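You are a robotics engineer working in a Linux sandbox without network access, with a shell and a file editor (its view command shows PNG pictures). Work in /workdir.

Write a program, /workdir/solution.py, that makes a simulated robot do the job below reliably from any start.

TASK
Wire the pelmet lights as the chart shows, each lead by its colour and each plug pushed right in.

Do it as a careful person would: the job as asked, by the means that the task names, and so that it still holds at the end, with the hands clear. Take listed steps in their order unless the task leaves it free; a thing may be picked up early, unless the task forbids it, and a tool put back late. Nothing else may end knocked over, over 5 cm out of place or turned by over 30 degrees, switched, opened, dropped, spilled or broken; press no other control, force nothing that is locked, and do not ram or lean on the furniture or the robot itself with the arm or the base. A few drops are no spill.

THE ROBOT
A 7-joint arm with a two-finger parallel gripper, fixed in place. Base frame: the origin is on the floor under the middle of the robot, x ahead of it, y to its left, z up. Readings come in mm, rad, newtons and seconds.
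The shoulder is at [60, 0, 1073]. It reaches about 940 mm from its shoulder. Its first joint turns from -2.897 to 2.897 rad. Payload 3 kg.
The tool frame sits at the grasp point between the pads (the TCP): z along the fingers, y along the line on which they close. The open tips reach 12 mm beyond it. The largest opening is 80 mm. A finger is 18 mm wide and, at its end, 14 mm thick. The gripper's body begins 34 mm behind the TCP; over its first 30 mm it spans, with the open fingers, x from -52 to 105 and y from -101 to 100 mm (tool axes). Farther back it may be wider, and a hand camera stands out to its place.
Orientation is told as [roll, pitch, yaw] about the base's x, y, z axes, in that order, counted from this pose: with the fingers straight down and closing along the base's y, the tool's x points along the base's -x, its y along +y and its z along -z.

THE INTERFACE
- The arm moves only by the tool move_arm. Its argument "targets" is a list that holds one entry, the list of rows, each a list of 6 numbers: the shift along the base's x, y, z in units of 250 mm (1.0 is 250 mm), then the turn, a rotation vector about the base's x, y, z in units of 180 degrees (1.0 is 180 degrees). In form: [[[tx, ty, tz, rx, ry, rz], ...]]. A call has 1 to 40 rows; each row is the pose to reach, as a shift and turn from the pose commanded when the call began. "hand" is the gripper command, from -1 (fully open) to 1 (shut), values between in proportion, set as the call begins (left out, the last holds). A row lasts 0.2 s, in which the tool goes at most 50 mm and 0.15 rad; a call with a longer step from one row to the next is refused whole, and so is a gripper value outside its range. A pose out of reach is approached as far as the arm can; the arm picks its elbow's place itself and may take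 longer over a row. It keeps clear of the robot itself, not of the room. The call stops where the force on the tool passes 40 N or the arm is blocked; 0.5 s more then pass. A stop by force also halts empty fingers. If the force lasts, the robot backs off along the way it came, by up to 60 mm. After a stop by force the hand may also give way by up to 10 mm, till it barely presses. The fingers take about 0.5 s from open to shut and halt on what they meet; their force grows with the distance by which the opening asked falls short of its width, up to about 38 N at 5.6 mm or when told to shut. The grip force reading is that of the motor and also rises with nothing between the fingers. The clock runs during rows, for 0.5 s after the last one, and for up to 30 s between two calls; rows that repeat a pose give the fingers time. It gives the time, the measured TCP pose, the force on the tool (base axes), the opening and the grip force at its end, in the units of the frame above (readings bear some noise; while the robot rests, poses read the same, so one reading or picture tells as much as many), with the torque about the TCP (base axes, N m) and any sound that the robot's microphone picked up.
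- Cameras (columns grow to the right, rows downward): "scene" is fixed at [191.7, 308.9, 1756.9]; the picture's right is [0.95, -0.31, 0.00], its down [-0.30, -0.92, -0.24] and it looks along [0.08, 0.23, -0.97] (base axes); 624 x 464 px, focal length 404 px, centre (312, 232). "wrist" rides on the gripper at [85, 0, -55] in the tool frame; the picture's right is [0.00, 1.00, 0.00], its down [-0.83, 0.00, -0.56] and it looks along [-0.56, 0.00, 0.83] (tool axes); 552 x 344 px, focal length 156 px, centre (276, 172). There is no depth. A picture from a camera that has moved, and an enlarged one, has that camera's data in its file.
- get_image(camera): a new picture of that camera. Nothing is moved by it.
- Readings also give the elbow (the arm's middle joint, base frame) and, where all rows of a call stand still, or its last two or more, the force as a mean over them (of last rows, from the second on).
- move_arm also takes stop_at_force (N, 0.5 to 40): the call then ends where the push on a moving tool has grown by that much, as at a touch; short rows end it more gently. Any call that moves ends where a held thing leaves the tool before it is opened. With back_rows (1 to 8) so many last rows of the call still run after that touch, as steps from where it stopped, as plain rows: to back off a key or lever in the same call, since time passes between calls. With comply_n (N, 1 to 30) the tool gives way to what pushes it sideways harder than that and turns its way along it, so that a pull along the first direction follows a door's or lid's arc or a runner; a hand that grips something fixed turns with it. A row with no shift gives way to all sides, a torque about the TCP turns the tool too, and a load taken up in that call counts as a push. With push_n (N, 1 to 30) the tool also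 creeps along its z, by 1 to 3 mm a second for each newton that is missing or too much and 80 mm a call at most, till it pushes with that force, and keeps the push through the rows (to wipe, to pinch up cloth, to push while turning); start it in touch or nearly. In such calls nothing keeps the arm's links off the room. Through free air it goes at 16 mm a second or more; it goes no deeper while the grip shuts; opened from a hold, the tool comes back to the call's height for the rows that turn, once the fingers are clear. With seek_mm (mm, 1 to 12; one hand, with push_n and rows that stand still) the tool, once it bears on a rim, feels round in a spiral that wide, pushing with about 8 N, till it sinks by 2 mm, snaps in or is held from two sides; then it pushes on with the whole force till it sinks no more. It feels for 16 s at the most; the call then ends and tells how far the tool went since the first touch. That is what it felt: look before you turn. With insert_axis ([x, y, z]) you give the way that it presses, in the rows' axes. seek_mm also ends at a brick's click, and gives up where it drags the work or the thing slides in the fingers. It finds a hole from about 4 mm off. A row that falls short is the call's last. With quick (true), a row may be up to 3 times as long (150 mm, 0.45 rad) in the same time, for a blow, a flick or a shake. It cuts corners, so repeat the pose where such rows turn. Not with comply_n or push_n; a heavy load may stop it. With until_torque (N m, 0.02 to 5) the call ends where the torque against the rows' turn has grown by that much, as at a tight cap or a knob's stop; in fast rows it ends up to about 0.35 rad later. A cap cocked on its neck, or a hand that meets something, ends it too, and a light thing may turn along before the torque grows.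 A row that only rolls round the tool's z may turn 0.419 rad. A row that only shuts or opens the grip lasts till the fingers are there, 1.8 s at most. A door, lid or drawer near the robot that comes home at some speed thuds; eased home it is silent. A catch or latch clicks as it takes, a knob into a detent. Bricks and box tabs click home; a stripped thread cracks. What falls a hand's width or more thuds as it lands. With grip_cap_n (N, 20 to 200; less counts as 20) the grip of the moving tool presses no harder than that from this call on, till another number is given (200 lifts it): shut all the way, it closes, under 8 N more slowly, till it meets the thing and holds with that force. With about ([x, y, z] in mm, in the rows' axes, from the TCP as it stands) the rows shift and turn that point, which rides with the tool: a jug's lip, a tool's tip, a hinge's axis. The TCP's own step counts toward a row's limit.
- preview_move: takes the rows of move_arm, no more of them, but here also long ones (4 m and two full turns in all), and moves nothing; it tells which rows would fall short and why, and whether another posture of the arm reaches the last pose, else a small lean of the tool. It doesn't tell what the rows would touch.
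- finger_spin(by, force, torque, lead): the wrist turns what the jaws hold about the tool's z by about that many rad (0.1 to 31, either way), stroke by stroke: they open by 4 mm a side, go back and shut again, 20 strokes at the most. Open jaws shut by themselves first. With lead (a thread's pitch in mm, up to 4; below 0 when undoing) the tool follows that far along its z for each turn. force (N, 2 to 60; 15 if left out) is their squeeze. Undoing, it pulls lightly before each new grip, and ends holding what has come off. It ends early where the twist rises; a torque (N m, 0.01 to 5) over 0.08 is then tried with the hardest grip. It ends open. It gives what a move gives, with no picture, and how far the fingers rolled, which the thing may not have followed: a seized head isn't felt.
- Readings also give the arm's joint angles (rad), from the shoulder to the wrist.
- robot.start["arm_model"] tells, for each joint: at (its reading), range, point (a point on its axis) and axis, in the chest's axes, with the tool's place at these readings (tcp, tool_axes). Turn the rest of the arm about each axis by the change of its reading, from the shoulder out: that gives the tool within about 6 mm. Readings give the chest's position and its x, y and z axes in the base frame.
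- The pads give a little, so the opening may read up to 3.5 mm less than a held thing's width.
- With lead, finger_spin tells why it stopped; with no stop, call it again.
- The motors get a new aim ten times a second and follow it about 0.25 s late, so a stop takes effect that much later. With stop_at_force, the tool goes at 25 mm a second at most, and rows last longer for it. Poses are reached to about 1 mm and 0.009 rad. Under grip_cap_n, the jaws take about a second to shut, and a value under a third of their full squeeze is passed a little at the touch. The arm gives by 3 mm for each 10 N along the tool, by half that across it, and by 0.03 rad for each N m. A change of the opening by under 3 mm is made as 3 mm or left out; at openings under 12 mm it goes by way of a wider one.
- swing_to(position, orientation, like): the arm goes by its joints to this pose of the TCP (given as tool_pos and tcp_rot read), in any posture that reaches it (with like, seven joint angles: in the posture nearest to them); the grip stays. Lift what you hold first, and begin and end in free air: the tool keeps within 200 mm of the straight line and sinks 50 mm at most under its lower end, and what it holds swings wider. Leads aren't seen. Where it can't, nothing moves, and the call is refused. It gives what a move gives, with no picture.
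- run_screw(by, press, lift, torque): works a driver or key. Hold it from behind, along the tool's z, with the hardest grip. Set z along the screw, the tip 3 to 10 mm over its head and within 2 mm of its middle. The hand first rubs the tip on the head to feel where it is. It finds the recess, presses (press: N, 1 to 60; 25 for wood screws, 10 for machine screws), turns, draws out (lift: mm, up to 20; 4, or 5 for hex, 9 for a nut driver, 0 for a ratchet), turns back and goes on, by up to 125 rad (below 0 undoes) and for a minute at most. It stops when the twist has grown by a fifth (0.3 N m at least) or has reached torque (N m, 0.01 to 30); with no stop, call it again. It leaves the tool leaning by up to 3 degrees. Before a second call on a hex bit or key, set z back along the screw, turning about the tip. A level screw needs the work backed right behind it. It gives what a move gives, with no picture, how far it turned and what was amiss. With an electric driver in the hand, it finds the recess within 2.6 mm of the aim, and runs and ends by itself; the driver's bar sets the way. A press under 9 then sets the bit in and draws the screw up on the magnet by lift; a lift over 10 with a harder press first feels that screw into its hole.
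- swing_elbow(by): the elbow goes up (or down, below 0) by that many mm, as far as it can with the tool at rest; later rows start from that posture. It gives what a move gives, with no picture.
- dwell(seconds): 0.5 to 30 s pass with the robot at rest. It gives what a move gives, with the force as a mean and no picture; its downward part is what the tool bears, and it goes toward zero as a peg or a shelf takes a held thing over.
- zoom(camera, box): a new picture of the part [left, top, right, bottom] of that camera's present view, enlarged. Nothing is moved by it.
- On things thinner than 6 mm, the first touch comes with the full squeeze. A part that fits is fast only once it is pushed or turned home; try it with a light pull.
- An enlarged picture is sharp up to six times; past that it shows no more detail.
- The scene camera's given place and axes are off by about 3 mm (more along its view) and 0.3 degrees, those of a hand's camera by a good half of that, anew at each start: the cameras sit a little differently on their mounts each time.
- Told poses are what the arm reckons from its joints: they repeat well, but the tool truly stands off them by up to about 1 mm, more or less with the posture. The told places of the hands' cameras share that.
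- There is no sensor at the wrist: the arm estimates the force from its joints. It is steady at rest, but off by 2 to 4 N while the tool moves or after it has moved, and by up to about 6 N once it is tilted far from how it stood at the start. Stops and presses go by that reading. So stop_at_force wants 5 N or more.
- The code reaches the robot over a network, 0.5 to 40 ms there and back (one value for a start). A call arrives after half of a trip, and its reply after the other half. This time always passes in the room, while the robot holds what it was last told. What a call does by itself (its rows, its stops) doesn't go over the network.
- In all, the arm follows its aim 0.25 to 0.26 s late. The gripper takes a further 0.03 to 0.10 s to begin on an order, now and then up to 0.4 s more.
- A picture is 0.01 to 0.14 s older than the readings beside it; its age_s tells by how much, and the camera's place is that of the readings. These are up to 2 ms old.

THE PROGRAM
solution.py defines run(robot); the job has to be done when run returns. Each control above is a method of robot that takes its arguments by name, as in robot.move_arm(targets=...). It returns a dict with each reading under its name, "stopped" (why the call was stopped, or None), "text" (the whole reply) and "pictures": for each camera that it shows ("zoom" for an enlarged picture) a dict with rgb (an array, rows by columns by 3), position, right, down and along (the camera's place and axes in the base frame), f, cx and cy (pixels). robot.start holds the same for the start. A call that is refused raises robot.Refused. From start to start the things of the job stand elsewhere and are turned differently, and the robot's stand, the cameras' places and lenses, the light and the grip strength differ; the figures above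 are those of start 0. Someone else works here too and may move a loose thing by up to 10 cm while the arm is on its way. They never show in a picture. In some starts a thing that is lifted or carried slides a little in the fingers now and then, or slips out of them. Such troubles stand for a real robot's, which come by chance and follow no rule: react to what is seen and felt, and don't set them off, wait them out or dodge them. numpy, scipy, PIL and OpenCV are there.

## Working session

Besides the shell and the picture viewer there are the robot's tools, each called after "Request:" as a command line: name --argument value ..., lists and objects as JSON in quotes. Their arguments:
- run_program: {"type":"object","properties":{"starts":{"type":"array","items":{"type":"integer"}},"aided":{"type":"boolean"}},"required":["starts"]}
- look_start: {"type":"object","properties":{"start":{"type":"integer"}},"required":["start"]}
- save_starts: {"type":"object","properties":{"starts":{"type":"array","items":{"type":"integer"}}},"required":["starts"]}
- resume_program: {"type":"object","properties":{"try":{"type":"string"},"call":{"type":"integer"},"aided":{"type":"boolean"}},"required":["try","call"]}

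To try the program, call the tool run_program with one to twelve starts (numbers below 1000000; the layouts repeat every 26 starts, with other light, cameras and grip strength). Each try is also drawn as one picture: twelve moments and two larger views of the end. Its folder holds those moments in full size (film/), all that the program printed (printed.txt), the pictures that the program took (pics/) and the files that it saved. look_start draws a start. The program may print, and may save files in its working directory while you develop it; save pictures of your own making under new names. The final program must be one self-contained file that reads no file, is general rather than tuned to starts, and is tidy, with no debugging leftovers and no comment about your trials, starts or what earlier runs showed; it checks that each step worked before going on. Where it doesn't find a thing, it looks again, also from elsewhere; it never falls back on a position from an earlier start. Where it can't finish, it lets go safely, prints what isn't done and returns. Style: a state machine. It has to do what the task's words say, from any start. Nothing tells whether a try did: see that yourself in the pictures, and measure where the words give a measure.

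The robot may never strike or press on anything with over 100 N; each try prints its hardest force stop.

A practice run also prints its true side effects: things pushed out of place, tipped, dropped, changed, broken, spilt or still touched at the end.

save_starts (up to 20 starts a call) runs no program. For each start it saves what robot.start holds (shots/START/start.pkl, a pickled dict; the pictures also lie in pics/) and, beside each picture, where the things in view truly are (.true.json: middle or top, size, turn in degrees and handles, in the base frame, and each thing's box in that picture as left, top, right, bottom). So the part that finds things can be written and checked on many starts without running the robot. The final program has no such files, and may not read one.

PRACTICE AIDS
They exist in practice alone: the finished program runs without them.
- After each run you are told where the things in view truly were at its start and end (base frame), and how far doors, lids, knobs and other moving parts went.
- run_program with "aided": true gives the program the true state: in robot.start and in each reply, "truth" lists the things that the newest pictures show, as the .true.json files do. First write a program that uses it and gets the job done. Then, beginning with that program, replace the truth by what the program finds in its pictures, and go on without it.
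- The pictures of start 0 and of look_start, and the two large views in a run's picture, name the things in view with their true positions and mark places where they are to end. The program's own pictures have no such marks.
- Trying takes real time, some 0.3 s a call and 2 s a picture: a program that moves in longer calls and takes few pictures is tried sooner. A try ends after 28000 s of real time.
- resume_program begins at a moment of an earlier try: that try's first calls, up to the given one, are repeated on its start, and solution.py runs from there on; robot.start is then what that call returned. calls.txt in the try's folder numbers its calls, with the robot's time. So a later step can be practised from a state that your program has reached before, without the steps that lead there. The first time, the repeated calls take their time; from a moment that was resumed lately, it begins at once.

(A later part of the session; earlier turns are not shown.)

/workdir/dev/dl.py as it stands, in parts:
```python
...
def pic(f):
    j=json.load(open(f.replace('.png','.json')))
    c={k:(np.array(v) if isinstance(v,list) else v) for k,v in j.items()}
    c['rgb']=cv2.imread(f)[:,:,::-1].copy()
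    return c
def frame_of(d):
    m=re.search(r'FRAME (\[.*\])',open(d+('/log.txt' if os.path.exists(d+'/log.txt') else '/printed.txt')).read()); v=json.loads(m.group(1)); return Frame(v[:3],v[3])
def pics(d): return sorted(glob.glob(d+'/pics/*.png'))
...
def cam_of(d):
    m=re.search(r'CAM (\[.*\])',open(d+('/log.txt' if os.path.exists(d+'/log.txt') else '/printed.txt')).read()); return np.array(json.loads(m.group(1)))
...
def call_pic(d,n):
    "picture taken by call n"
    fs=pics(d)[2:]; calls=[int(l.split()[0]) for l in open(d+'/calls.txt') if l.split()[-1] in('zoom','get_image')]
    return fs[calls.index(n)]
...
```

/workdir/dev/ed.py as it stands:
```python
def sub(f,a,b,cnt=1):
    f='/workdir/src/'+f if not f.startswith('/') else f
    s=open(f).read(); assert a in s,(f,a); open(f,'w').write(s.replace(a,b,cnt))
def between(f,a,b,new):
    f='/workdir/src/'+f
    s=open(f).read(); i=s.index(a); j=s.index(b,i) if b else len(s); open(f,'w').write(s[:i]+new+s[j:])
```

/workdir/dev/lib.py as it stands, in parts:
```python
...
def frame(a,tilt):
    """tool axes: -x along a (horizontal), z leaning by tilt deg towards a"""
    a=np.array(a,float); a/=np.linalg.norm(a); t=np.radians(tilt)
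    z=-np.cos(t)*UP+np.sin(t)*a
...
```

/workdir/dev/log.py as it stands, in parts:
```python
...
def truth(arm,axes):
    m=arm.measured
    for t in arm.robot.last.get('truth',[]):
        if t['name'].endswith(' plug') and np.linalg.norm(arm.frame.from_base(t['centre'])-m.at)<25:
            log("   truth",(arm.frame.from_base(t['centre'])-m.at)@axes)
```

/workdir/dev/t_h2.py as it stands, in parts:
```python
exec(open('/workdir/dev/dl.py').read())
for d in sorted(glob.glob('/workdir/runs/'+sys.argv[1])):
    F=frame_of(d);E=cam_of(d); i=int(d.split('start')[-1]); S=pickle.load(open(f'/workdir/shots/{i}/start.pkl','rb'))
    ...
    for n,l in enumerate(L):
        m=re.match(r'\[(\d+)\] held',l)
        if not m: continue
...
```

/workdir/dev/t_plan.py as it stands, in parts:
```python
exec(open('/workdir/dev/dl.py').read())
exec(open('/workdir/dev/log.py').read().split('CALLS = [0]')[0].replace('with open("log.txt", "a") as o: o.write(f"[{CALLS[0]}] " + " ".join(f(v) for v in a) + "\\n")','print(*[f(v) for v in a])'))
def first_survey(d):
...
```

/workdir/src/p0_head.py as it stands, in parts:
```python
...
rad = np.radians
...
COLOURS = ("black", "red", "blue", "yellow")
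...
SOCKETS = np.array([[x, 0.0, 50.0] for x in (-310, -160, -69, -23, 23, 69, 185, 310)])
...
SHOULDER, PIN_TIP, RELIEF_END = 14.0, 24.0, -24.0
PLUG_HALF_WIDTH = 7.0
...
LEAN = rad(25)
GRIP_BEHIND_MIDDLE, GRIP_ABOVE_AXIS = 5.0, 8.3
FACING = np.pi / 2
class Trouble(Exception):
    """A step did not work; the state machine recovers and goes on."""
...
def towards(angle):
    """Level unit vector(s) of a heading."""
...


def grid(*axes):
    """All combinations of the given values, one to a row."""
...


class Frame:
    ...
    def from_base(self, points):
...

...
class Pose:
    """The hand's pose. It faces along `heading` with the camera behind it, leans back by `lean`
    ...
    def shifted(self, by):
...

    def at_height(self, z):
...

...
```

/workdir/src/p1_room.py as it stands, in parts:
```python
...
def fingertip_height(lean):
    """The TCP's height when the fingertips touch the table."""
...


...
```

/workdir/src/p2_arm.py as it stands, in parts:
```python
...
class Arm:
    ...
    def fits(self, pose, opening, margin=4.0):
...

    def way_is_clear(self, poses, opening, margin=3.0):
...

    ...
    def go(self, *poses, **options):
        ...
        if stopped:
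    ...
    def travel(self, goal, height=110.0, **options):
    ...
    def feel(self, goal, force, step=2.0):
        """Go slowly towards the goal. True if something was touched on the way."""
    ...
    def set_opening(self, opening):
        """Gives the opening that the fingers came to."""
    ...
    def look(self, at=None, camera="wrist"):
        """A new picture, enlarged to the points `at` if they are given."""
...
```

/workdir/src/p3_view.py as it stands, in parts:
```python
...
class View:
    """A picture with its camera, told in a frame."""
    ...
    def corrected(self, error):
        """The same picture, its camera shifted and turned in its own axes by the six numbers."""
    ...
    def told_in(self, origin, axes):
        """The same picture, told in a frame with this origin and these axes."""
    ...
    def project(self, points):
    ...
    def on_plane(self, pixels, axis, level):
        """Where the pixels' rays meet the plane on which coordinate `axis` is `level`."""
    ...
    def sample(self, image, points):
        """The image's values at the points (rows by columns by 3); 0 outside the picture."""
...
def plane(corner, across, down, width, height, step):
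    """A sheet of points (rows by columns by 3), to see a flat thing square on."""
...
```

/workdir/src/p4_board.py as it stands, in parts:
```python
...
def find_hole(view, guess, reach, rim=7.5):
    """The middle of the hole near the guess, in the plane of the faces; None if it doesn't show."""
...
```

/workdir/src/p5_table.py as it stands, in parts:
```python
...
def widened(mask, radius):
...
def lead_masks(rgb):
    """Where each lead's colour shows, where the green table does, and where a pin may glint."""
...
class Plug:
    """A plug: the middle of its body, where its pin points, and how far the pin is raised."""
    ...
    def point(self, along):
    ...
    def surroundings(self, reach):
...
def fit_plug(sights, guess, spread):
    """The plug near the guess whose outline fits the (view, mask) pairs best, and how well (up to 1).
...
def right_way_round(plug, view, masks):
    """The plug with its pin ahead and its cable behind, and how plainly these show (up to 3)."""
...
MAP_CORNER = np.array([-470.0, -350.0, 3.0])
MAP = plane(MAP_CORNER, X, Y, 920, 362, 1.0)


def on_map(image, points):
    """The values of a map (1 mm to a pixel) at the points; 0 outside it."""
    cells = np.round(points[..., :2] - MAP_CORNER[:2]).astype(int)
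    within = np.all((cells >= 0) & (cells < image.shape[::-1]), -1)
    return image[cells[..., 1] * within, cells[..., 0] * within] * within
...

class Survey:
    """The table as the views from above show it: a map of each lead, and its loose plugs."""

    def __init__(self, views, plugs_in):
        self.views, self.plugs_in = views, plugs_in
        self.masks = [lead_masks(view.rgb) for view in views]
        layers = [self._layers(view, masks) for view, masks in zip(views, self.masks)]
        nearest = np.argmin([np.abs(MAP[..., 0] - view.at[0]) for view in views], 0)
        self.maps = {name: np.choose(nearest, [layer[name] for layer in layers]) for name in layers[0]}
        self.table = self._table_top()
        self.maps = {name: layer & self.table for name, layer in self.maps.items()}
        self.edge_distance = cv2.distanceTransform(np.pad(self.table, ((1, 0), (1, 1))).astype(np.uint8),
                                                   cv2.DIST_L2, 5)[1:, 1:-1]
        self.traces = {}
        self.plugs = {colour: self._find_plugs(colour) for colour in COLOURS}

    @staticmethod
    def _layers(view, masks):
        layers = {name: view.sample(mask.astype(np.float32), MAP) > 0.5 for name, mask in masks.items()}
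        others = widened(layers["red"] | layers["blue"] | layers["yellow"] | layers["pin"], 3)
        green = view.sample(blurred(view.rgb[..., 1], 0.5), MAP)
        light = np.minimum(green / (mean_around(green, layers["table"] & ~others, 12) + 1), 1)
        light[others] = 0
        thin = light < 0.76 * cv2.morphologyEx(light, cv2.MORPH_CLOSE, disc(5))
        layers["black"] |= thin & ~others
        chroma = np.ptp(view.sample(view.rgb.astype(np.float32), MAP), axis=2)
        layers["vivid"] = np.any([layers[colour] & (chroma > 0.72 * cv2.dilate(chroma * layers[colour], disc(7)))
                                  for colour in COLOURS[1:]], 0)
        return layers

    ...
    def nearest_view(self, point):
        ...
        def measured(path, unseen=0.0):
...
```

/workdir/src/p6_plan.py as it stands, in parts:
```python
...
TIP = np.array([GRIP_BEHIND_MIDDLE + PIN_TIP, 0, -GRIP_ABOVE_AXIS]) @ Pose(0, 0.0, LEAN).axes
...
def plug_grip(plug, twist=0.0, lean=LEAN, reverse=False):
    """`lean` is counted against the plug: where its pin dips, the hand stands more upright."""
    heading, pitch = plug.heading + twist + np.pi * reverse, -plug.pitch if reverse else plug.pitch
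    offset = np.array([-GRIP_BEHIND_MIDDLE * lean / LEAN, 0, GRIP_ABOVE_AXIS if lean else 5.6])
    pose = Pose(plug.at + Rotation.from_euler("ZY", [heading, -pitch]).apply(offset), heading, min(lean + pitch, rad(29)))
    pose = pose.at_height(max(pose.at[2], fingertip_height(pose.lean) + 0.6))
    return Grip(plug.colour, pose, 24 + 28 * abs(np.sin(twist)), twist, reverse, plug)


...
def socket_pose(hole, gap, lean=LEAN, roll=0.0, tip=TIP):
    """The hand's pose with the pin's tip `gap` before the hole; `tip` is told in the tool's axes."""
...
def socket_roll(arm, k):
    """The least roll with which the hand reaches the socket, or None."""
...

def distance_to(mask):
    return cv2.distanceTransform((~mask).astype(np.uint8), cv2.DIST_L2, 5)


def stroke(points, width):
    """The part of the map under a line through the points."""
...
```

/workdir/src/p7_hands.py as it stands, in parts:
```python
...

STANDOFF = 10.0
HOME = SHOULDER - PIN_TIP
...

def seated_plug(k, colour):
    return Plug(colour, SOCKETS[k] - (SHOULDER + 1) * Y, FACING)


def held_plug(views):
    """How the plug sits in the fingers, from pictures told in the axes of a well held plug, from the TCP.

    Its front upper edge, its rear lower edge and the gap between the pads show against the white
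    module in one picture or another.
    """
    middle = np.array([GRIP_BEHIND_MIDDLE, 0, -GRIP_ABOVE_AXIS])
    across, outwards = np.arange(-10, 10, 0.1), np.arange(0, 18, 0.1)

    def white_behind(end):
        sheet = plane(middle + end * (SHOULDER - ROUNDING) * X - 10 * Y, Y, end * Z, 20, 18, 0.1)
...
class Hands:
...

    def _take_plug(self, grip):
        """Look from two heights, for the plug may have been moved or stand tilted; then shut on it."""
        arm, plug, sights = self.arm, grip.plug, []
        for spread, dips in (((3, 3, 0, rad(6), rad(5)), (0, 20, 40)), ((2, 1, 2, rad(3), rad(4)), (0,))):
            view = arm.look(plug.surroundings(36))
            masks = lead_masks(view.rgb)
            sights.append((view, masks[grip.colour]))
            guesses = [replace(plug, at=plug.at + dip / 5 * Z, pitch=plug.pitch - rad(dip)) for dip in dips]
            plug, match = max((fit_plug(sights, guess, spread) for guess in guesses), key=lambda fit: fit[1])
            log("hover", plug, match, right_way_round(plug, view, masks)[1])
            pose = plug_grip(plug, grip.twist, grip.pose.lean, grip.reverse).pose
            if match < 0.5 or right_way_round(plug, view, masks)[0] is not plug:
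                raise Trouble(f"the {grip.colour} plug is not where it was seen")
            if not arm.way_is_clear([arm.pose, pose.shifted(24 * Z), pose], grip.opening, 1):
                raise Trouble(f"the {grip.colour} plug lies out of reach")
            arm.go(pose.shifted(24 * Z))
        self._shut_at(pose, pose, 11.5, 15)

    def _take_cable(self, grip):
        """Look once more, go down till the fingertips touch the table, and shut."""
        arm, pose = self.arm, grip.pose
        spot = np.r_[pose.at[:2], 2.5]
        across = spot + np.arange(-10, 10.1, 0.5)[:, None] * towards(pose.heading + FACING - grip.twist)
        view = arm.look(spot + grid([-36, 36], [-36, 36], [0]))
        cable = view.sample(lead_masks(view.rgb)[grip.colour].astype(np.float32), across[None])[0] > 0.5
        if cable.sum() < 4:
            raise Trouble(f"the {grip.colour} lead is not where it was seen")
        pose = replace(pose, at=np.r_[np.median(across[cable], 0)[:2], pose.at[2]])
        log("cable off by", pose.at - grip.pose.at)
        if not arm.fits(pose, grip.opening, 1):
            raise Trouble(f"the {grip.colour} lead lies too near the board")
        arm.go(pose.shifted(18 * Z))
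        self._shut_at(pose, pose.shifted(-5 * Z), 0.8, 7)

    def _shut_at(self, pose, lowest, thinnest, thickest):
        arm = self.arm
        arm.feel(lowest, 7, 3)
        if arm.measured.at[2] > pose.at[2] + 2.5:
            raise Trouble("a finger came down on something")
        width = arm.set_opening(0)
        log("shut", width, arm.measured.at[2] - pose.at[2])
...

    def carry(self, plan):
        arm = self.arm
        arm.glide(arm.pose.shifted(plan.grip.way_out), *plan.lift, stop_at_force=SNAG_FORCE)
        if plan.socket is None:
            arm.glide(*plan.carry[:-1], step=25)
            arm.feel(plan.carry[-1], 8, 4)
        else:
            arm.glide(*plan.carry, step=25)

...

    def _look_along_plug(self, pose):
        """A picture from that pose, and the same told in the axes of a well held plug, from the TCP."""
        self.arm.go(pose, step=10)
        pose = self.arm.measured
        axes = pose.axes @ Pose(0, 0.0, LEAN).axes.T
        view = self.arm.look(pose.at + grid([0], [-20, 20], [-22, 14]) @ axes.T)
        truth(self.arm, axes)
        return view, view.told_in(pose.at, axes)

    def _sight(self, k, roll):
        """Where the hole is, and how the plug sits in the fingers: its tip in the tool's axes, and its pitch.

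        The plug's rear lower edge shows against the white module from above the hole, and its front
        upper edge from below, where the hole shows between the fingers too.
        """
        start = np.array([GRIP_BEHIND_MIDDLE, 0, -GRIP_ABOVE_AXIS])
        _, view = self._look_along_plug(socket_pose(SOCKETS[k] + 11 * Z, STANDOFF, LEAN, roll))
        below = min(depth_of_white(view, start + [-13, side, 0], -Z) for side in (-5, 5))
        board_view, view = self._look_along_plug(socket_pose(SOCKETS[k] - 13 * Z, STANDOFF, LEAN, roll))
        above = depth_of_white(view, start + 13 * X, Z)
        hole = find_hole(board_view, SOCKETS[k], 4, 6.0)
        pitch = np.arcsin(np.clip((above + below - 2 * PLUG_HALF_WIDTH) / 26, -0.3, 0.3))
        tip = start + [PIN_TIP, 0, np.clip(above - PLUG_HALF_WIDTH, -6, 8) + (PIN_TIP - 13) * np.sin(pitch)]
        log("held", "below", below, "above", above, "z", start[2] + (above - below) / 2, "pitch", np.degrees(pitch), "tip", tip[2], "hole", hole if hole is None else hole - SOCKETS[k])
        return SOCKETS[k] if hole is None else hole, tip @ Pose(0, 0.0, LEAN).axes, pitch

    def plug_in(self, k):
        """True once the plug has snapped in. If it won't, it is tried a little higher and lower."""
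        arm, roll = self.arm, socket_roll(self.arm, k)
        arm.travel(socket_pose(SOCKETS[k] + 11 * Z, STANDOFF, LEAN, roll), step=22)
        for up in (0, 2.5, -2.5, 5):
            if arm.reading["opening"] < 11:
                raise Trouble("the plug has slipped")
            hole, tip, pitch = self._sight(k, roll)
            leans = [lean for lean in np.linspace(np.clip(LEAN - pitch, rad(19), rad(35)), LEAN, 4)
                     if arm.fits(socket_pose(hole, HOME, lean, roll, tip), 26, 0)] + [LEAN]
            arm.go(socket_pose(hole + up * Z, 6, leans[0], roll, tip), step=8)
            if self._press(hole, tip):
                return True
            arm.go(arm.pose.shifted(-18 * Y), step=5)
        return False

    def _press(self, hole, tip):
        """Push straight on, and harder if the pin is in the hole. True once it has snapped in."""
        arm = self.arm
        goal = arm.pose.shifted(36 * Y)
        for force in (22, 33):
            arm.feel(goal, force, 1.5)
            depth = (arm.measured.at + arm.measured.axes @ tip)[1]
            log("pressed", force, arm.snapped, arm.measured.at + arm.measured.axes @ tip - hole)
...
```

View /workdir/dev/m0.png

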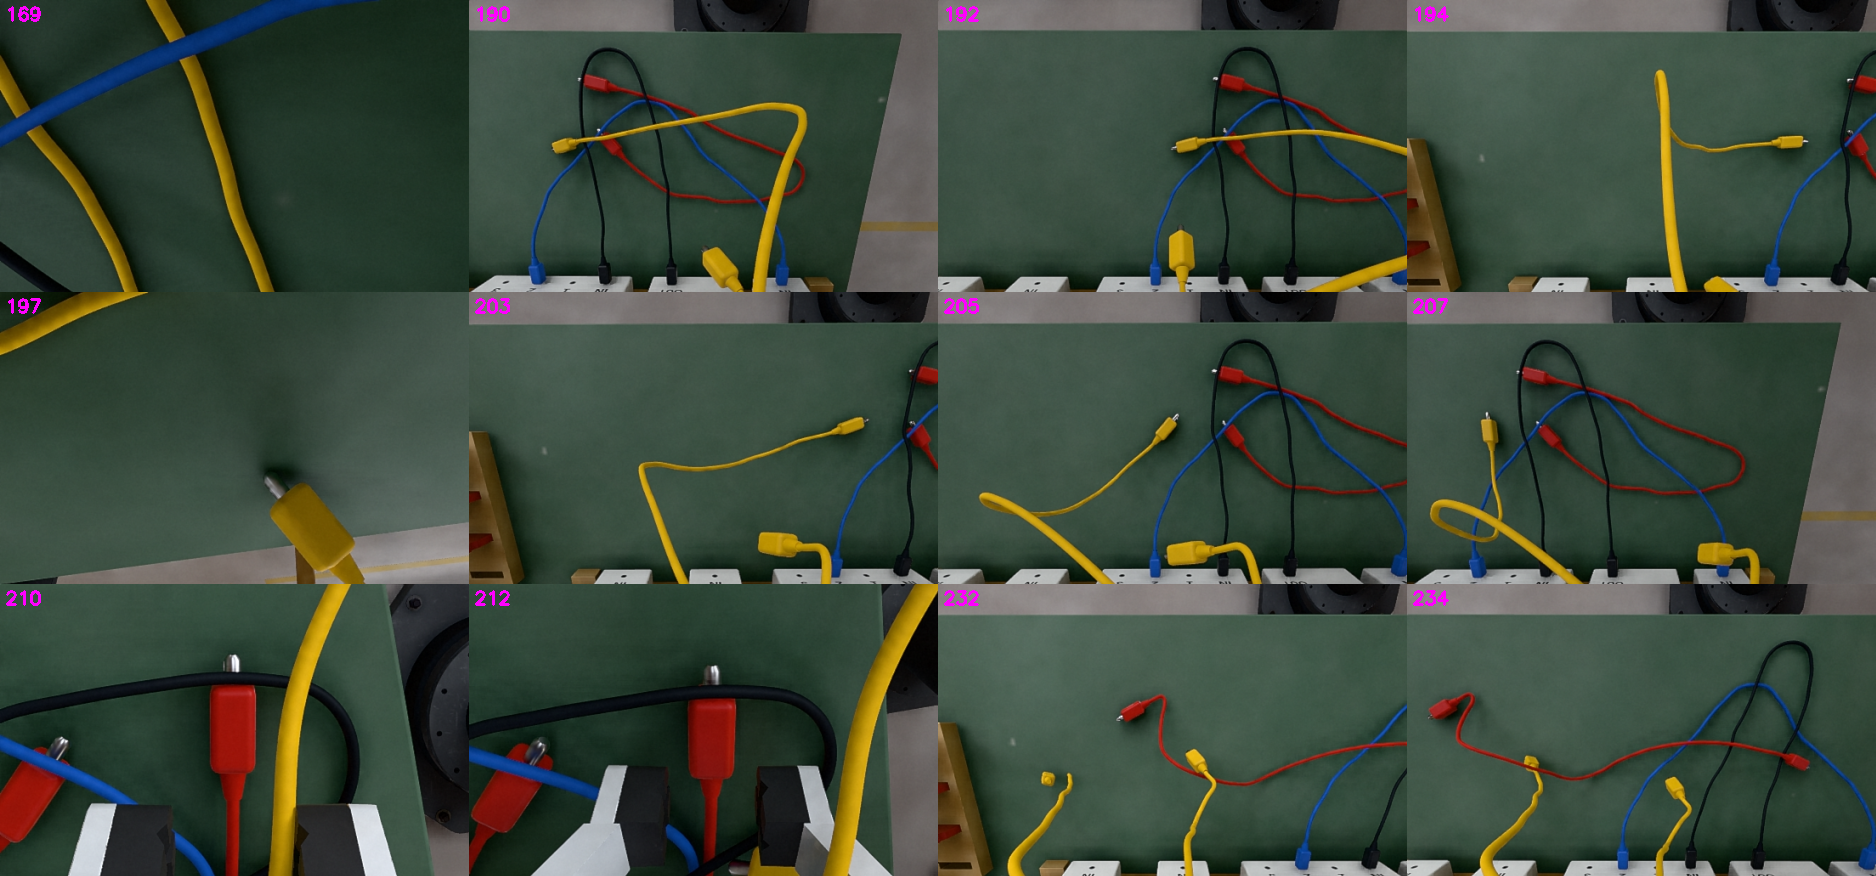

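```bash
cd /workdir; cat > /tmp/e.py <<'EOF'
exec(open('/workdir/dev/ed.py').read())
sub('p0_head.py','GRIP_BEHIND_MIDDLE, GRIP_ABOVE_AXIS = 5.0, 8.3','GRIP_BEHIND_MIDDLE, GRIP_ABOVE_AXIS = 5.0, 6.6')
sub('p6_plan.py','GRIP_ABOVE_AXIS if lean else 5.6])','GRIP_ABOVE_AXIS if lean else 4.5])')
sub('p6_plan.py','fingertip_height(pose.lean) + 0.6))','fingertip_height(pose.lean) - 1.1))')
between('p7_hands.py','    def _take_plug','    def carry(','''    def _take_plug(self, grip):
        """Look from two heights, for the plug may have been moved or stand tilted; then shut on it."""
        arm, plug, sights = self.arm, grip.plug, []
        for spread, dips in (((3, 3, 0, rad(6), rad(5)), (0, 20, 40)), ((2, 1, 2, rad(3), rad(4)), (0,))):
            view = arm.look(plug.surroundings(36))
            masks = lead_masks(view.rgb)
            sights.append((view, masks[grip.colour]))
            guesses = [replace(plug, at=plug.at + dip / 5 * Z, pitch=plug.pitch - rad(dip)) for dip in dips]
            plug, match = max((fit_plug(sights, guess, spread) for guess in guesses), key=lambda fit: fit[1])
            log("hover", plug, match, right_way_round(plug, view, masks)[1])
            truth_near(arm, plug)
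            if abs(plug.pitch) < rad(4.5) and plug.at[2] < PLUG_HALF_WIDTH + 3:
                flat = Plug(plug.colour, view.on_plane(view.project(plug.at), 2, PLUG_HALF_WIDTH), plug.heading)
                plug, _ = fit_plug(sights, flat, (2, 1, 0, rad(3), 0))
                log("flat", plug, _)
            turned, sure = right_way_round(plug, view, masks)
            if match < 0.5 or (turned is not plug and sure > 0.6):
                raise Trouble(f"the {grip.colour} plug is not where it was seen")
            pose = plug_grip(plug, grip.twist, grip.pose.lean, grip.reverse).pose
            if not arm.way_is_clear([arm.pose, pose.shifted(25 * Z), pose], grip.opening, 1):
                raise Trouble(f"the {grip.colour} plug lies out of reach")
            arm.go(pose.shifted(25 * Z))
        self._shut_at(pose, pose, 11.5, 14.8)

    def _take_cable(self, grip):
        """Look from both sides, for the cable may have been moved or lie raised; then shut on it."""
        arm, pose = self.arm, grip.pose
        spot, sideways = np.r_[pose.at[:2], 0], towards(pose.heading + FACING - grip.twist)
        cut = plane(spot - 25 * sideways - 15 * Z, sideways, Z, 50, 80, 0.5)
        shows, hover = np.ones(cut.shape[:2], np.uint8), arm.pose
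        for side in (32, -32):
            stands = [hover.shifted(share * side * sideways) for share in (1, 0.6, 0.3)]
            arm.go(next((p for p in stands if arm.way_is_clear([hover, p], grip.opening)), hover))
            view = arm.look(spot + grid([-36, 36], [-36, 36], [0, 30]))
            shows &= view.sample(lead_masks(view.rgb)[grip.colour].astype(np.float32), cut) > 0.5
        count, labels = cv2.connectedComponents(shows)
        places = [cut[labels == n].mean(0) for n in range(1, count) if (labels == n).sum() > 40]
        places = [place for place in places if place[2] > -6]
        if not places:
            raise Trouble(f"the {grip.colour} lead is not where it was seen")
        place = min(places, key=lambda place: np.linalg.norm((place - spot) * [1, 1, 0.5]))
        raised = place[2] > 12
        pose = replace(pose, at=np.r_[place[:2], pose.at[2] + raised * (place[2] - 9)])
        log("cable off by", place - spot, len(places))
        if not arm.way_is_clear([arm.pose, pose.at_height(hover.at[2]), pose], grip.opening, 1):
            raise Trouble(f"the {grip.colour} lead lies too near the board")
        arm.go(pose.at_height(hover.at[2]), pose.shifted(18 * Z))
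        self._shut_at(pose, pose if raised else pose.shifted(-5 * Z), 0.8, 7)

    def _shut_at(self, pose, lowest, thinnest, thickest):
        arm = self.arm
        arm.feel(lowest, 7, 3)
        if arm.measured.at[2] > pose.at[2] + 3.2:
            raise Trouble("a finger came down on something")
        width = arm.set_opening(0)
        log("shut", width, arm.measured.at[2] - pose.at[2])
        if not thinnest < width < thickest:
            raise Trouble(f"the fingers shut to {width:.0f} mm, which is not what they were to hold")

''')
between('p7_hands.py','    def _look_along_plug',None,'''    def _sight(self, k, roll):
        """Look at the held plug from above the hole and from below it, where the hole shows too.

        Gives the hole, the plug's tip in the tool's axes, and the plug's pitch.
        """
        arm, level, views = self.arm, Pose(0, 0.0, LEAN).axes, []
        for up in (11, -13):
            arm.go(socket_pose(SOCKETS[k] + up * Z, STANDOFF, LEAN, roll), step=10)
            at, axes = arm.measured.at, arm.measured.axes @ level.T
            view = arm.look(at + grid([0], [-20, 20], [-22, 14]) @ axes.T)
            views.append(view.told_in(at, axes))
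        truth(arm, axes)
        hole, plug = find_hole(view, SOCKETS[k], 4, 6.0), held_plug(views)
        log("held", plug, "tip", plug.point(PIN_TIP), "hole", hole if hole is None else hole - SOCKETS[k])
        return SOCKETS[k] if hole is None else hole, plug.point(PIN_TIP) @ level, plug.pitch

    def plug_in(self, k):
        """True once the plug has snapped in. If it won't, it is tried a little higher, lower and tilted."""
        arm, roll = self.arm, socket_roll(self.arm, k)
        arm.travel(socket_pose(SOCKETS[k] + 11 * Z, STANDOFF, LEAN, roll), step=22)
        for up, tilt in ((0, 0), (0, -3), (2, 0), (-2, 3)):
            if arm.reading["opening"] < 11:
                raise Trouble("the plug has slipped")
            hole, tip, pitch = self._sight(k, roll)
            leans = np.linspace(np.clip(LEAN - pitch + rad(tilt), rad(13), rad(37)), LEAN, 7)
            lean = next((v for v in leans if arm.fits(socket_pose(hole, HOME, v, roll, tip), 26, 0)), LEAN)
            arm.go(socket_pose(hole + up * Z, STANDOFF - 3, lean, roll, tip), step=8)
            if self._press(hole, tip):
                return True
            arm.go(arm.pose.shifted(-20 * Y), step=5)
        return False

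    def _press(self, hole, tip):
        """Push straight on, and harder if the pin is in the hole. True once it has snapped in."""
        arm = self.arm
        for force in (22, 34):
            arm.feel(arm.pose.shifted(36 * Y), force, 1.5)
            depth = (arm.measured.at + arm.measured.axes @ tip - hole)[1]
            log("pressed", force, arm.snapped, arm.measured.at + arm.measured.axes @ tip - hole, np.degrees(arm.measured.lean))
            if arm.snapped or depth < 2:
                break
        return arm.snapped

    def press_home(self, k, gap):
        """Take a plug that stands in its socket by `gap` short of home, and push it on."""
        arm, roll = self.arm, socket_roll(self.arm, k)
        pose = socket_pose(SOCKETS[k], HOME + gap, LEAN, roll)
        arm.travel(pose.shifted(-35 * pose.axes[:, 2]), opening=26)
        self._shut_at(pose, pose, 11.5, 14.8)
        return self._press(SOCKETS[k], TIP) or self.plug_in_again(k)
''')
sub('p7_hands.py','STANDOFF = 10.0','STANDOFF = 11.0')
sub('p7_hands.py','''        return self._press(SOCKETS[k], TIP) or self.plug_in_again(k)
''','''        self._press(SOCKETS[k], TIP)
''')

# survey: sockets and things on the hand
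sub('p5_table.py','''class Survey:
    """The table as the views from above show it: a map of each lead, and its loose plugs."""

    def __init__(self, views, plugs_in):
        self.views, self.plugs_in = views, plugs_in
        self.masks = [lead_masks(view.rgb) for view in views]
        layers = [self._layers(view, masks) for view, masks in zip(views, self.masks)]
''','''def seated_plug(k, colour):
    return Plug(colour, SOCKETS[k] - (SHOULDER + 1) * Y, FACING)


class Survey:
    """The table as the views from above show it: the plugs in the sockets, a map of each lead, and its
    loose plugs."""

    def __init__(self, views, chart, plugs_in):
        self.views, self.masks = views, [lead_masks(view.rgb) for view in views]
        self.gaps = {k: self._gap(k, colour, k in plugs_in) for k, colour in enumerate(chart)}
        self.plugs_in = {k: seated_plug(k, chart[k]) for k, gap in self.gaps.items() if gap is not None}
        layers = self.layers = [self._layers(view, masks) for view, masks in zip(views, self.masks)]
''')
sub('p5_table.py','''    @staticmethod
    def _layers(view, masks):
''','''    def _gap(self, k, colour, was_in):
        """How far a plug of that colour stands out from the socket's face; None if there is none in it."""
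        n = self.nearest_view(SOCKETS[k])
        view, top = self.views[n], plane(SOCKETS[k] + [-6, -2, PLUG_HALF_WIDTH], X, -Y, 12.1, 26, 0.25)
        white = view.rgb.min(2).astype(np.float32)
        face = np.percentile(view.sample(white, plane(SOCKETS[k] - [16, 0, 12], X, Z, 32, 30, 1)), 80)
        gap = 0.25 * ((view.sample(white, top) < 0.6 * face).mean(1) > 0.75).argmax()
        body = view.sample(self.masks[n][colour].astype(np.float32), top[56:, 8:-8]).mean()
        return gap if (was_in and gap < RIGHT_IN) or (body > 0.8 and gap < 10) else None

    def lead_on_hand(self):
        """Whether a lead went along with the hand: it then shows in one view far from where it does in the next."""
        strays = [a[colour] & self.table & b["seen"] & (distance_to(b[colour]) > 60) for colour in COLOURS
                  for pair in zip(self.layers, self.layers[1:]) for a, b in (pair, pair[::-1])]
        log("strays", max(stray.sum() for stray in strays))
        return max(stray.sum() for stray in strays) > 300

    @staticmethod
    def _layers(view, masks):
''')
sub('p5_table.py','''        others = widened(layers["red"]''','''        layers["seen"] = ~widened(view.sample(np.ones(view.rgb.shape[:2], np.float32), MAP) < 0.5, 25)
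        others = widened(layers["red"]''')
sub('p5_table.py','''MAP = plane(MAP_CORNER, X, Y, 920, 362, 1.0)
''','''MAP = plane(MAP_CORNER, X, Y, 920, 362, 1.0)
RIGHT_IN = 2.2  # the widest gap at which a plug counts as pushed right in


def distance_to(mask):
    return cv2.distanceTransform((~mask).astype(np.uint8), cv2.DIST_L2, 5)
''')
sub('p6_plan.py','''def distance_to(mask):
    return cv2.distanceTransform((~mask).astype(np.uint8), cv2.DIST_L2, 5)


''','')
sub('p7_hands.py','''def seated_plug(k, colour):
    return Plug(colour, SOCKETS[k] - (SHOULDER + 1) * Y, FACING)


''','')
sub('/workdir/dev/log.py','''log("   truth",(arm.frame.from_base(t['centre'])-m.at)@axes)''','''log("   truth",(arm.frame.from_base(t['centre'])-m.at)@axes,"tilt",t['tilt'])


def truth_near(arm,plug):
    for t in arm.robot.last.get('truth',[]):
        if t['name']==plug.colour+' plug' and np.linalg.norm(arm.frame.from_base(t['centre'])-plug.at)<20:
            log("   lies",arm.frame.from_base(t['centre']),"tilt",t['tilt'])''')
EOF
python3 /tmp/e.py; cat > dev/t_seat.py <<'EOF'
exec(open('/workdir/dev/dl.py').read())
CH=['blue','black','black','red','blue','yellow','red','yellow']
Survey._find_plugs=lambda s,c: []
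out=[]
def log(*a): out.append(a[1])
for d in sorted(glob.glob('/workdir/runs/'+sys.argv[1])):
    F=frame_of(d);E=cam_of(d); print(d)
    calls=[int(l.split()[0]) for l in open(d+'/calls.txt') if l.split()[-1]=='zoom']
    ss=[int(re.match(r'\[(\d+)\]',l)[1]) for l in open(d+'/log.txt') if 'SURVEY' in l]
    for n,c in enumerate(ss):
        vs=[View(pic(call_pic(d,k)),F).corrected(E) for k in calls[calls.index(c)-2:calls.index(c)+1]]
        S=Survey(vs,CH,{}); S.lead_on_hand()
        print(' ',n+1,' '.join('  - ' if g is None else '%4.1f'%g for g in S.gaps.values()),'strays',out[-1])
EOF
python3 dev/t_seat.py '016*'
```

```text
/workdir/runs/016_start0
  1   -    -    -    -    -    -    -    -  strays 5
  2   -   0.0   -    -    -    -    -    -  strays 2
  3   -   0.0   -    -    -    -    -    -  strays 8
  4   -   0.0  0.0   -    -    -    -    -  strays 9
  5   -   0.0  0.0   -    -    -    -    -  strays 2
  6  0.5  0.0  0.0   -    -    -    -    -  strays 1
  7  0.0  0.0  0.0   -   0.5   -    -    -  strays 2
  8  0.2  0.0  0.0   -   0.5   -    -    -  strays 6
  9  0.0  0.0  0.0   -   0.0   -    -   0.0 strays 4
  10  0.5  0.0  0.0   -   0.2  0.0   -   0.0 strays 3
  11  0.2  0.0  0.0   -   0.0  0.0   -   0.0 strays 4
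  12  0.5  0.2  0.0   -   0.0  0.0  0.0  0.0 strays 0
  13  0.0  0.0  0.0  0.0  0.0  0.0  0.0  0.0 strays 0
/workdir/runs/016_start13
  1   -    -    -    -    -    -    -    -  strays 4
  2   -    -    -    -    -    -    -   0.0 strays 8
  3   -    -    -    -    -   0.0   -   0.0 strays 10
  4   -    -    -    -    -   0.0   -   0.0 strays 6
  5   -    -    -    -    -   0.0   -   0.0 strays 3
  6   -   0.0   -    -    -   0.0   -   0.0 strays 23
  7   -   0.2   -    -    -   0.0   -   0.0 strays 20
  8   -   0.2  0.0   -    -   0.0   -   0.0 strays 24
  9   -   0.0  0.0   -    -   0.0   -   0.0 strays 42
  10   -   0.2  0.0   -    -   0.0  0.0  0.0 strays 40
  11   -   0.0  0.0   -    -   0.0  0.0  0.0 strays 33
  12   -   0.0  0.0  0.0   -   0.0  0.0  0.0 strays 38
  13   -   0.0  0.0  0.2   -   0.0  0.0  0.0 strays 20
  14  0.5  0.2  0.0  0.5   -   0.0  0.0  0.0 strays 5
  15  0.0  0.0  0.0  0.2   -   0.0  0.0  0.0 strays 0
  16  0.2  0.0  0.0  0.0  0.0  0.0  0.0  0.0 strays 1
/workdir/runs/016_start15
  1   -    -    -    -    -    -    -    -  strays 8
  2   -   0.2   -    -    -    -    -    -  strays 24
  3   -   0.0   -    -    -    -    -    -  strays 6
  4   -   0.0  0.0   -    -    -    -    -  strays 4
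  5   -   0.2  0.0   -    -    -    -    -  strays 16
  6   -   0.2  0.0   -    -    -    -    -  strays 28
  7   -   0.8  0.0   -    -    -    -    -  strays 19
  8   -   0.8  0.0   -   0.2   -    -    -  strays 2
  9   -   0.2  0.0   -   0.2   -    -    -  strays 7
  10   -   0.2  0.0   -   0.2   -    -    -  strays 3
  11   -   0.0  0.0   -   0.0   -    -    -  strays 13
  12   -   0.5  0.0   -   0.2   -    -    -  strays 8
  13   -   0.5  0.0   -   0.0   -    -    -  strays 3
  14   -   0.5  0.0   -   0.2   -    -    -  strays 2
  15   -   0.2  0.0   -   0.2   -    -    -  strays 7
  16   -   0.0  0.0   -   0.0   -    -    -  strays 7
  17   -   0.2  0.0   -   0.0   -    -    -  strays 7
/workdir/runs/016_start18
  1   -    -    -    -    -    -    -    -  strays 17
  2   -    -    -    -    -    -    -    -  strays 13
  3  0.0   -    -    -    -    -    -    -  strays 15
  4  0.2   -    -    -   0.0   -    -    -  strays 8
  5  0.2  0.0   -    -   0.0   -    -    -  strays 2
  6  0.0  0.0  0.8   -   0.0   -    -    -  strays 2
  7  0.2  0.0  0.5   -   0.0   -    -    -  strays 5043
  8   -   0.0  0.5   -   0.0   -    -    -  strays 2043
  9  0.0  0.0  0.5   -   0.0   -    -    -  strays 1650
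  10  0.2  0.0  0.8   -   0.0   -    -    -  strays 7
  11  0.0  0.0  0.5   -   0.0   -    -    -  strays 5
  12  0.0  0.0  0.5   -   0.0   -   0.0   -  strays 4
  13  0.0  0.0  1.2  0.0  0.0   -   0.0   -  strays 16
  14  0.0  0.2  1.2  0.0  0.0   -   0.0   -  strays 0
  15  0.0  0.5  1.0  0.0  0.0   -   0.0  0.0 strays 5
  16  0.5  0.5  0.8  0.0  0.0  0.0  0.0  0.0 strays 0
```

```bash
cd /workdir && wc -l src/*.py dev/log.py && cat src/p0_head.py src/p1_room.py
```

```text
  119 src/p0_head.py
  117 src/p1_room.py
  172 src/p2_arm.py
   63 src/p3_view.py
  125 src/p4_board.py
  312 src/p5_table.py
  256 src/p6_plan.py
  186 src/p7_hands.py
  137 src/p8_job.py
   72 dev/log.py
 1559 total
"""Wire the pelmet lights as the chart shows.

A state machine finds the board, measures its sockets and reads the chart. It then surveys the table
again and again, and each time either plugs in one plug or lays a lead where its plug can be taken.

Lengths are in mm, angles in rad. Once the board is found, everything is in the board's frame: the
origin lies on the table under the middle of the sockets' faces, x runs along the board (to the right
as one faces it), y into it, z up.
"""
from contextlib import suppress
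from copy import copy
from dataclasses import dataclass, replace
from functools import cached_property, partial
from itertools import islice

import cv2
import numpy as np
from scipy.optimize import least_squares, minimize
from scipy.spatial.transform import Rotation

rad = np.radians
X, Y, Z = np.eye(3)
COLOURS = ("black", "red", "blue", "yellow")

# The board as it is built. Its place and each socket are measured before use.
BENCH_HEIGHT = 740.0
MODULES = ((-343, -277), (-250, -130), (-99, 99), (152, 218), (277, 343))
SOCKET_NAMES = ("SINK", "OUT", "IN", "1", "2", "3", "HOB", "SHELF")
SOCKETS = np.array([[x, 0.0, 50.0] for x in (-310, -160, -69, -23, 23, 69, 185, 310)])
LAMPS = (-310, 185, 310)
CHART_FOOT, CHART_TOP = np.array([0.0, 72, 140]), np.array([0.0, 228, 405])

# A plug, along its axis from the middle of its body: shoulder, pin tip, end of the strain relief.
SHOULDER, PIN_TIP, RELIEF_END = 14.0, 24.0, -24.0
PLUG_HALF_WIDTH = 7.0
CABLE_LENGTH = 555.0
LEAD_LENGTH = CABLE_LENGTH - 2 * RELIEF_END

# The grip for plugging in: the hand leans back from the pin, so that it passes over the modules' top
# edge while its camera, which trails behind, still clears the table.
LEAN = rad(25)
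GRIP_BEHIND_MIDDLE, GRIP_ABOVE_AXIS = 5.0, 6.6
FACING = np.pi / 2


class Trouble(Exception):
    """A step did not work; the state machine recovers and goes on."""


# ---------------------------------------------------------------------------------------- geometry

def wrap(angle):
    return (angle + np.pi) % (2 * np.pi) - np.pi


def unit(v):
    return v / np.linalg.norm(v, axis=-1, keepdims=True)


def towards(angle):
    """Level unit vector(s) of a heading."""
    return np.stack([np.cos(angle), np.sin(angle), np.zeros_like(angle)], -1)


def grid(*axes):
    """All combinations of the given values, one to a row."""
    return np.stack(np.meshgrid(*axes, indexing="ij"), -1).reshape(-1, len(axes)).astype(float)


class Frame:
    """An upright frame, told in the robot's base frame."""

    def __init__(self, origin=(0, 0, 0), yaw=0.0):
        self.origin, self.yaw = np.array(origin, float), float(yaw)
        self.axes = Rotation.from_euler("z", yaw).as_matrix()

    def to_base(self, points):
        return self.origin + points @ self.axes.T

    def from_base(self, points):
        return (np.asarray(points, float) - self.origin) @ self.axes

    def moved(self, shift, turn):
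        return Frame(self.to_base(np.asarray(shift, float)), self.yaw + turn)


FINGERS_DOWN = np.diag([-1.0, 1.0, -1.0])


@dataclass(frozen=True, eq=False)
class Pose:
    """The hand's pose. It faces along `heading` with the camera behind it, leans back by `lean`
    and is rolled about the heading by `roll`."""
    at: np.ndarray
    heading: float
    lean: float = 0.0
    roll: float = 0.0

    @cached_property
    def axes(self):
        return Rotation.from_euler("ZXY", [self.heading, self.roll, -self.lean]).as_matrix() @ FINGERS_DOWN

    @staticmethod
    def from_axes(at, axes):
        heading, roll, pitch = Rotation.from_matrix(axes @ FINGERS_DOWN).as_euler("ZXY")
        return Pose(at, heading, -pitch, roll)

    def shifted(self, by):
        return replace(self, at=self.at + by)

    def at_height(self, z):
        return replace(self, at=np.r_[self.at[:2], z])

    def line_to(self, other, step, turn):
        """Poses from here (left out) to `other`, at most `step` and `turn` apart."""
        a, b = (np.r_[p.at, p.heading, p.lean, p.roll] for p in (self, other))
        n = int(np.ceil(max(np.linalg.norm((b - a)[:3]) / step, np.linalg.norm((b - a)[3:]) / turn) - 1e-6))
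        return [Pose(v[:3], *v[3:]) for v in np.linspace(a, b, n + 1)[1:]]


# ------------------------------------------------------------------------- what the arm could hit

def block_edges(bottom, top, spacing=6.0):
    """Points along the edges of a block, given by four corners of each of two opposite faces."""
    bottom, top = np.array(bottom, float), np.array(top, float)
    pairs = [*zip(bottom, top), *zip(bottom, np.roll(bottom, 1, 0)), *zip(top, np.roll(top, 1, 0))]
    return np.vstack([np.linspace(a, b, 2 + int(np.linalg.norm(b - a) / spacing)) for a, b in pairs])


def slab(x0, x1, y0, y1, z):
    return [(x0, y0, z), (x1, y0, z), (x1, y1, z), (x0, y1, z)]


def hand_body():
    """The gripper's body, the box on its front and the camera behind it (tool frame)."""
    camera = [(96, -48), (111, -69), (89, -84), (74, -62)]
    return np.vstack([
        block_edges(slab(-14, 14, -101, 100, -35), slab(-21, 21, -103, 102, -45)),
        block_edges(slab(-21, 21, -103, 102, -45), slab(-26, 26, -103, 102, -95), 10),
        block_edges(slab(-21, 21, 30, 102, -95), slab(-21, 21, 30, 102, -126), 12),
        block_edges(slab(-52, -28, -17, 17, -44), slab(-52, -28, -17, 17, -86)),
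        block_edges([(x, -14, z) for x, z in camera], [(x, 14, z) for x, z in camera])])


HAND_BODY = hand_body()
FINGER = np.vstack([block_edges(slab(-9.5, 9.5, 0, 14, 12.5), slab(-9.5, 9.5, 0, 15, -8)),
                    block_edges(slab(-9.5, 9.5, 0, 15, -8), slab(-11, 11, 5, 27, -35))])


def fingertip_height(lean):
    """The TCP's height when the fingertips touch the table."""
    return 12 * np.cos(lean) + 9 * abs(np.sin(lean))


class Room:
    """The board, the chart, the neighbouring workplace and the plugs that are in, as boxes."""

    def __init__(self):
        self.boxes = [(x0, 0, 30, x1, 40, 104) for x0, x1 in MODULES]
        self.boxes += [(x - 32, 21, 104, x + 32, 40, 167) for x in LAMPS]
        self.boxes += [(-397, 36, 0, 397, 300, 167), (-390, 15, 0, -345, 40, 28), (345, 15, 0, 390, 40, 28)]
        steps = np.linspace(CHART_FOOT, CHART_TOP, 7)
        self.boxes += [(-220, a[1] - 12, 0, 220, 300, b[2] + 10) for a, b in zip(steps, steps[1:])]
        self.boxes += [(455, -330, 0, 1000, 300, 200)]
        self.plugs_in = {}

    def distance(self, points):
        """How far each point is from the nearest box (below 0 inside one), up to 120."""
        plugs = [(x - 8, -42, z - 9, x + 8, 0, z + 9) for x, _, z in SOCKETS[list(self.plugs_in)]]
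        boxes = np.array(self.boxes + plugs)
        boxes = boxes[np.all((boxes[:, :3] < points.max(0) + 120) & (boxes[:, 3:] > points.min(0) - 120), 1)]
        x, y, z = (np.maximum(boxes[:, i, None] - points[:, i], points[:, i] - boxes[:, i + 3, None]) for i in range(3))
        outside = np.sqrt(np.maximum(x, 0) ** 2 + np.maximum(y, 0) ** 2 + np.maximum(z, 0) ** 2)
        return (outside + np.minimum(np.maximum(np.maximum(x, y), z), 0)).min(0, initial=120)

    def hand_clearance(self, pose, opening):
        finger = FINGER + opening / 2 * Y
        points = pose.at + np.vstack([HAND_BODY, finger, finger * [1, -1, 1]]) @ pose.axes.T
        return min(self.distance(points).min(), points[:len(HAND_BODY), 2].min())


class Kinematics:
    """The arm's joints, from the model that the robot gives (base frame)."""

    def __init__(self, start):
        model, chest = start["arm_model"], np.array(start["chest position"])
        self.rest, self.limits = np.array(model["at"]), np.array(model["range"])
        self.points, self.joint_axes = chest + model["point"], unit(np.array(model["axis"]))
        self.tcp, self.tool_axes = chest + model["tcp"], np.array(model["tool_axes"]).T
        self.shoulder = self.points[0]

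    def forward(self, joints):
        """The TCP, the tool's axes, and a point and the axis of each joint."""
        turns = Rotation.from_rotvec(self.joint_axes * (joints - self.rest)[:, None]).as_matrix()
        turn, shift, points, axes = np.eye(3), np.zeros(3), [], []
        for point, axis, step in zip(self.points, self.joint_axes, turns):
            points.append(turn @ point + shift)
            axes.append(turn @ axis)
            shift, turn = shift + turn @ (point - step @ point), turn @ step
        return turn @ self.tcp + shift, turn @ self.tool_axes, np.array(points), np.array(axes)

    def bearing(self, at):
        return np.arctan2(*(at - self.shoulder)[1::-1])

    def wrist_turn(self, at, heading):
        """The heading as seen from the shoulder, counted within the range of the last joint."""
        middle = -self.limits[6].mean()
        return middle + wrap(heading - self.bearing(at) - middle)

    def solve(self, at, axes):
        """Joint angles for a pose, elbow up and clear of the joints' ends; None if there are none."""
        heading = Pose.from_axes(at, axes).heading
        joints = np.array([self.bearing(at), 0.4, 0, 2.0, 0, 0.8, -self.wrist_turn(at, heading)])
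        low, high = self.limits[:, 0] + 0.08, self.limits[:, 1] - 0.08
        low[3] = 0.75
        for n in range(22):
            tcp, tool, points, joint_axes = self.forward(joints)
            error = np.r_[(at - tcp) / 300, Rotation.from_matrix(axes @ tool.T).as_rotvec()]
            if n > 7 and np.linalg.norm(error) < 0.003:
                return joints
            jacobian = np.vstack([np.cross(joint_axes, tcp - points).T / 300, joint_axes.T])
            inverse = jacobian.T @ np.linalg.inv(jacobian @ jacobian.T + 1e-3 * np.eye(6))
            elbow_up = -joints * [0, 0, 0.6, 0, 0.05, 0, 0] * (n < 7)
            step = inverse @ error + elbow_up - inverse @ (jacobian @ elbow_up)
            joints = np.clip(joints + step / max(1, np.abs(step).max() / 0.5), low, high)
        return None

    def link_balls(self, joints):
        """Middles and radii of balls that cover the wrist and the forearm."""
        tcp, tool, points, axes = self.forward(joints)
        wrist, elbow = points[5], points[3]
        middles = [tcp - d * tool[:, 2] for d in (135, 190, 250)]
        middles += [wrist + d * axes[5] for d in (-70, 0, 70)]
        middles += [wrist + t * (elbow - wrist) for t in (0.25, 0.5, 0.75)]
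        return np.array(middles), np.array([50, 52, 55, 62, 62, 62, 95, 80, 70])
```

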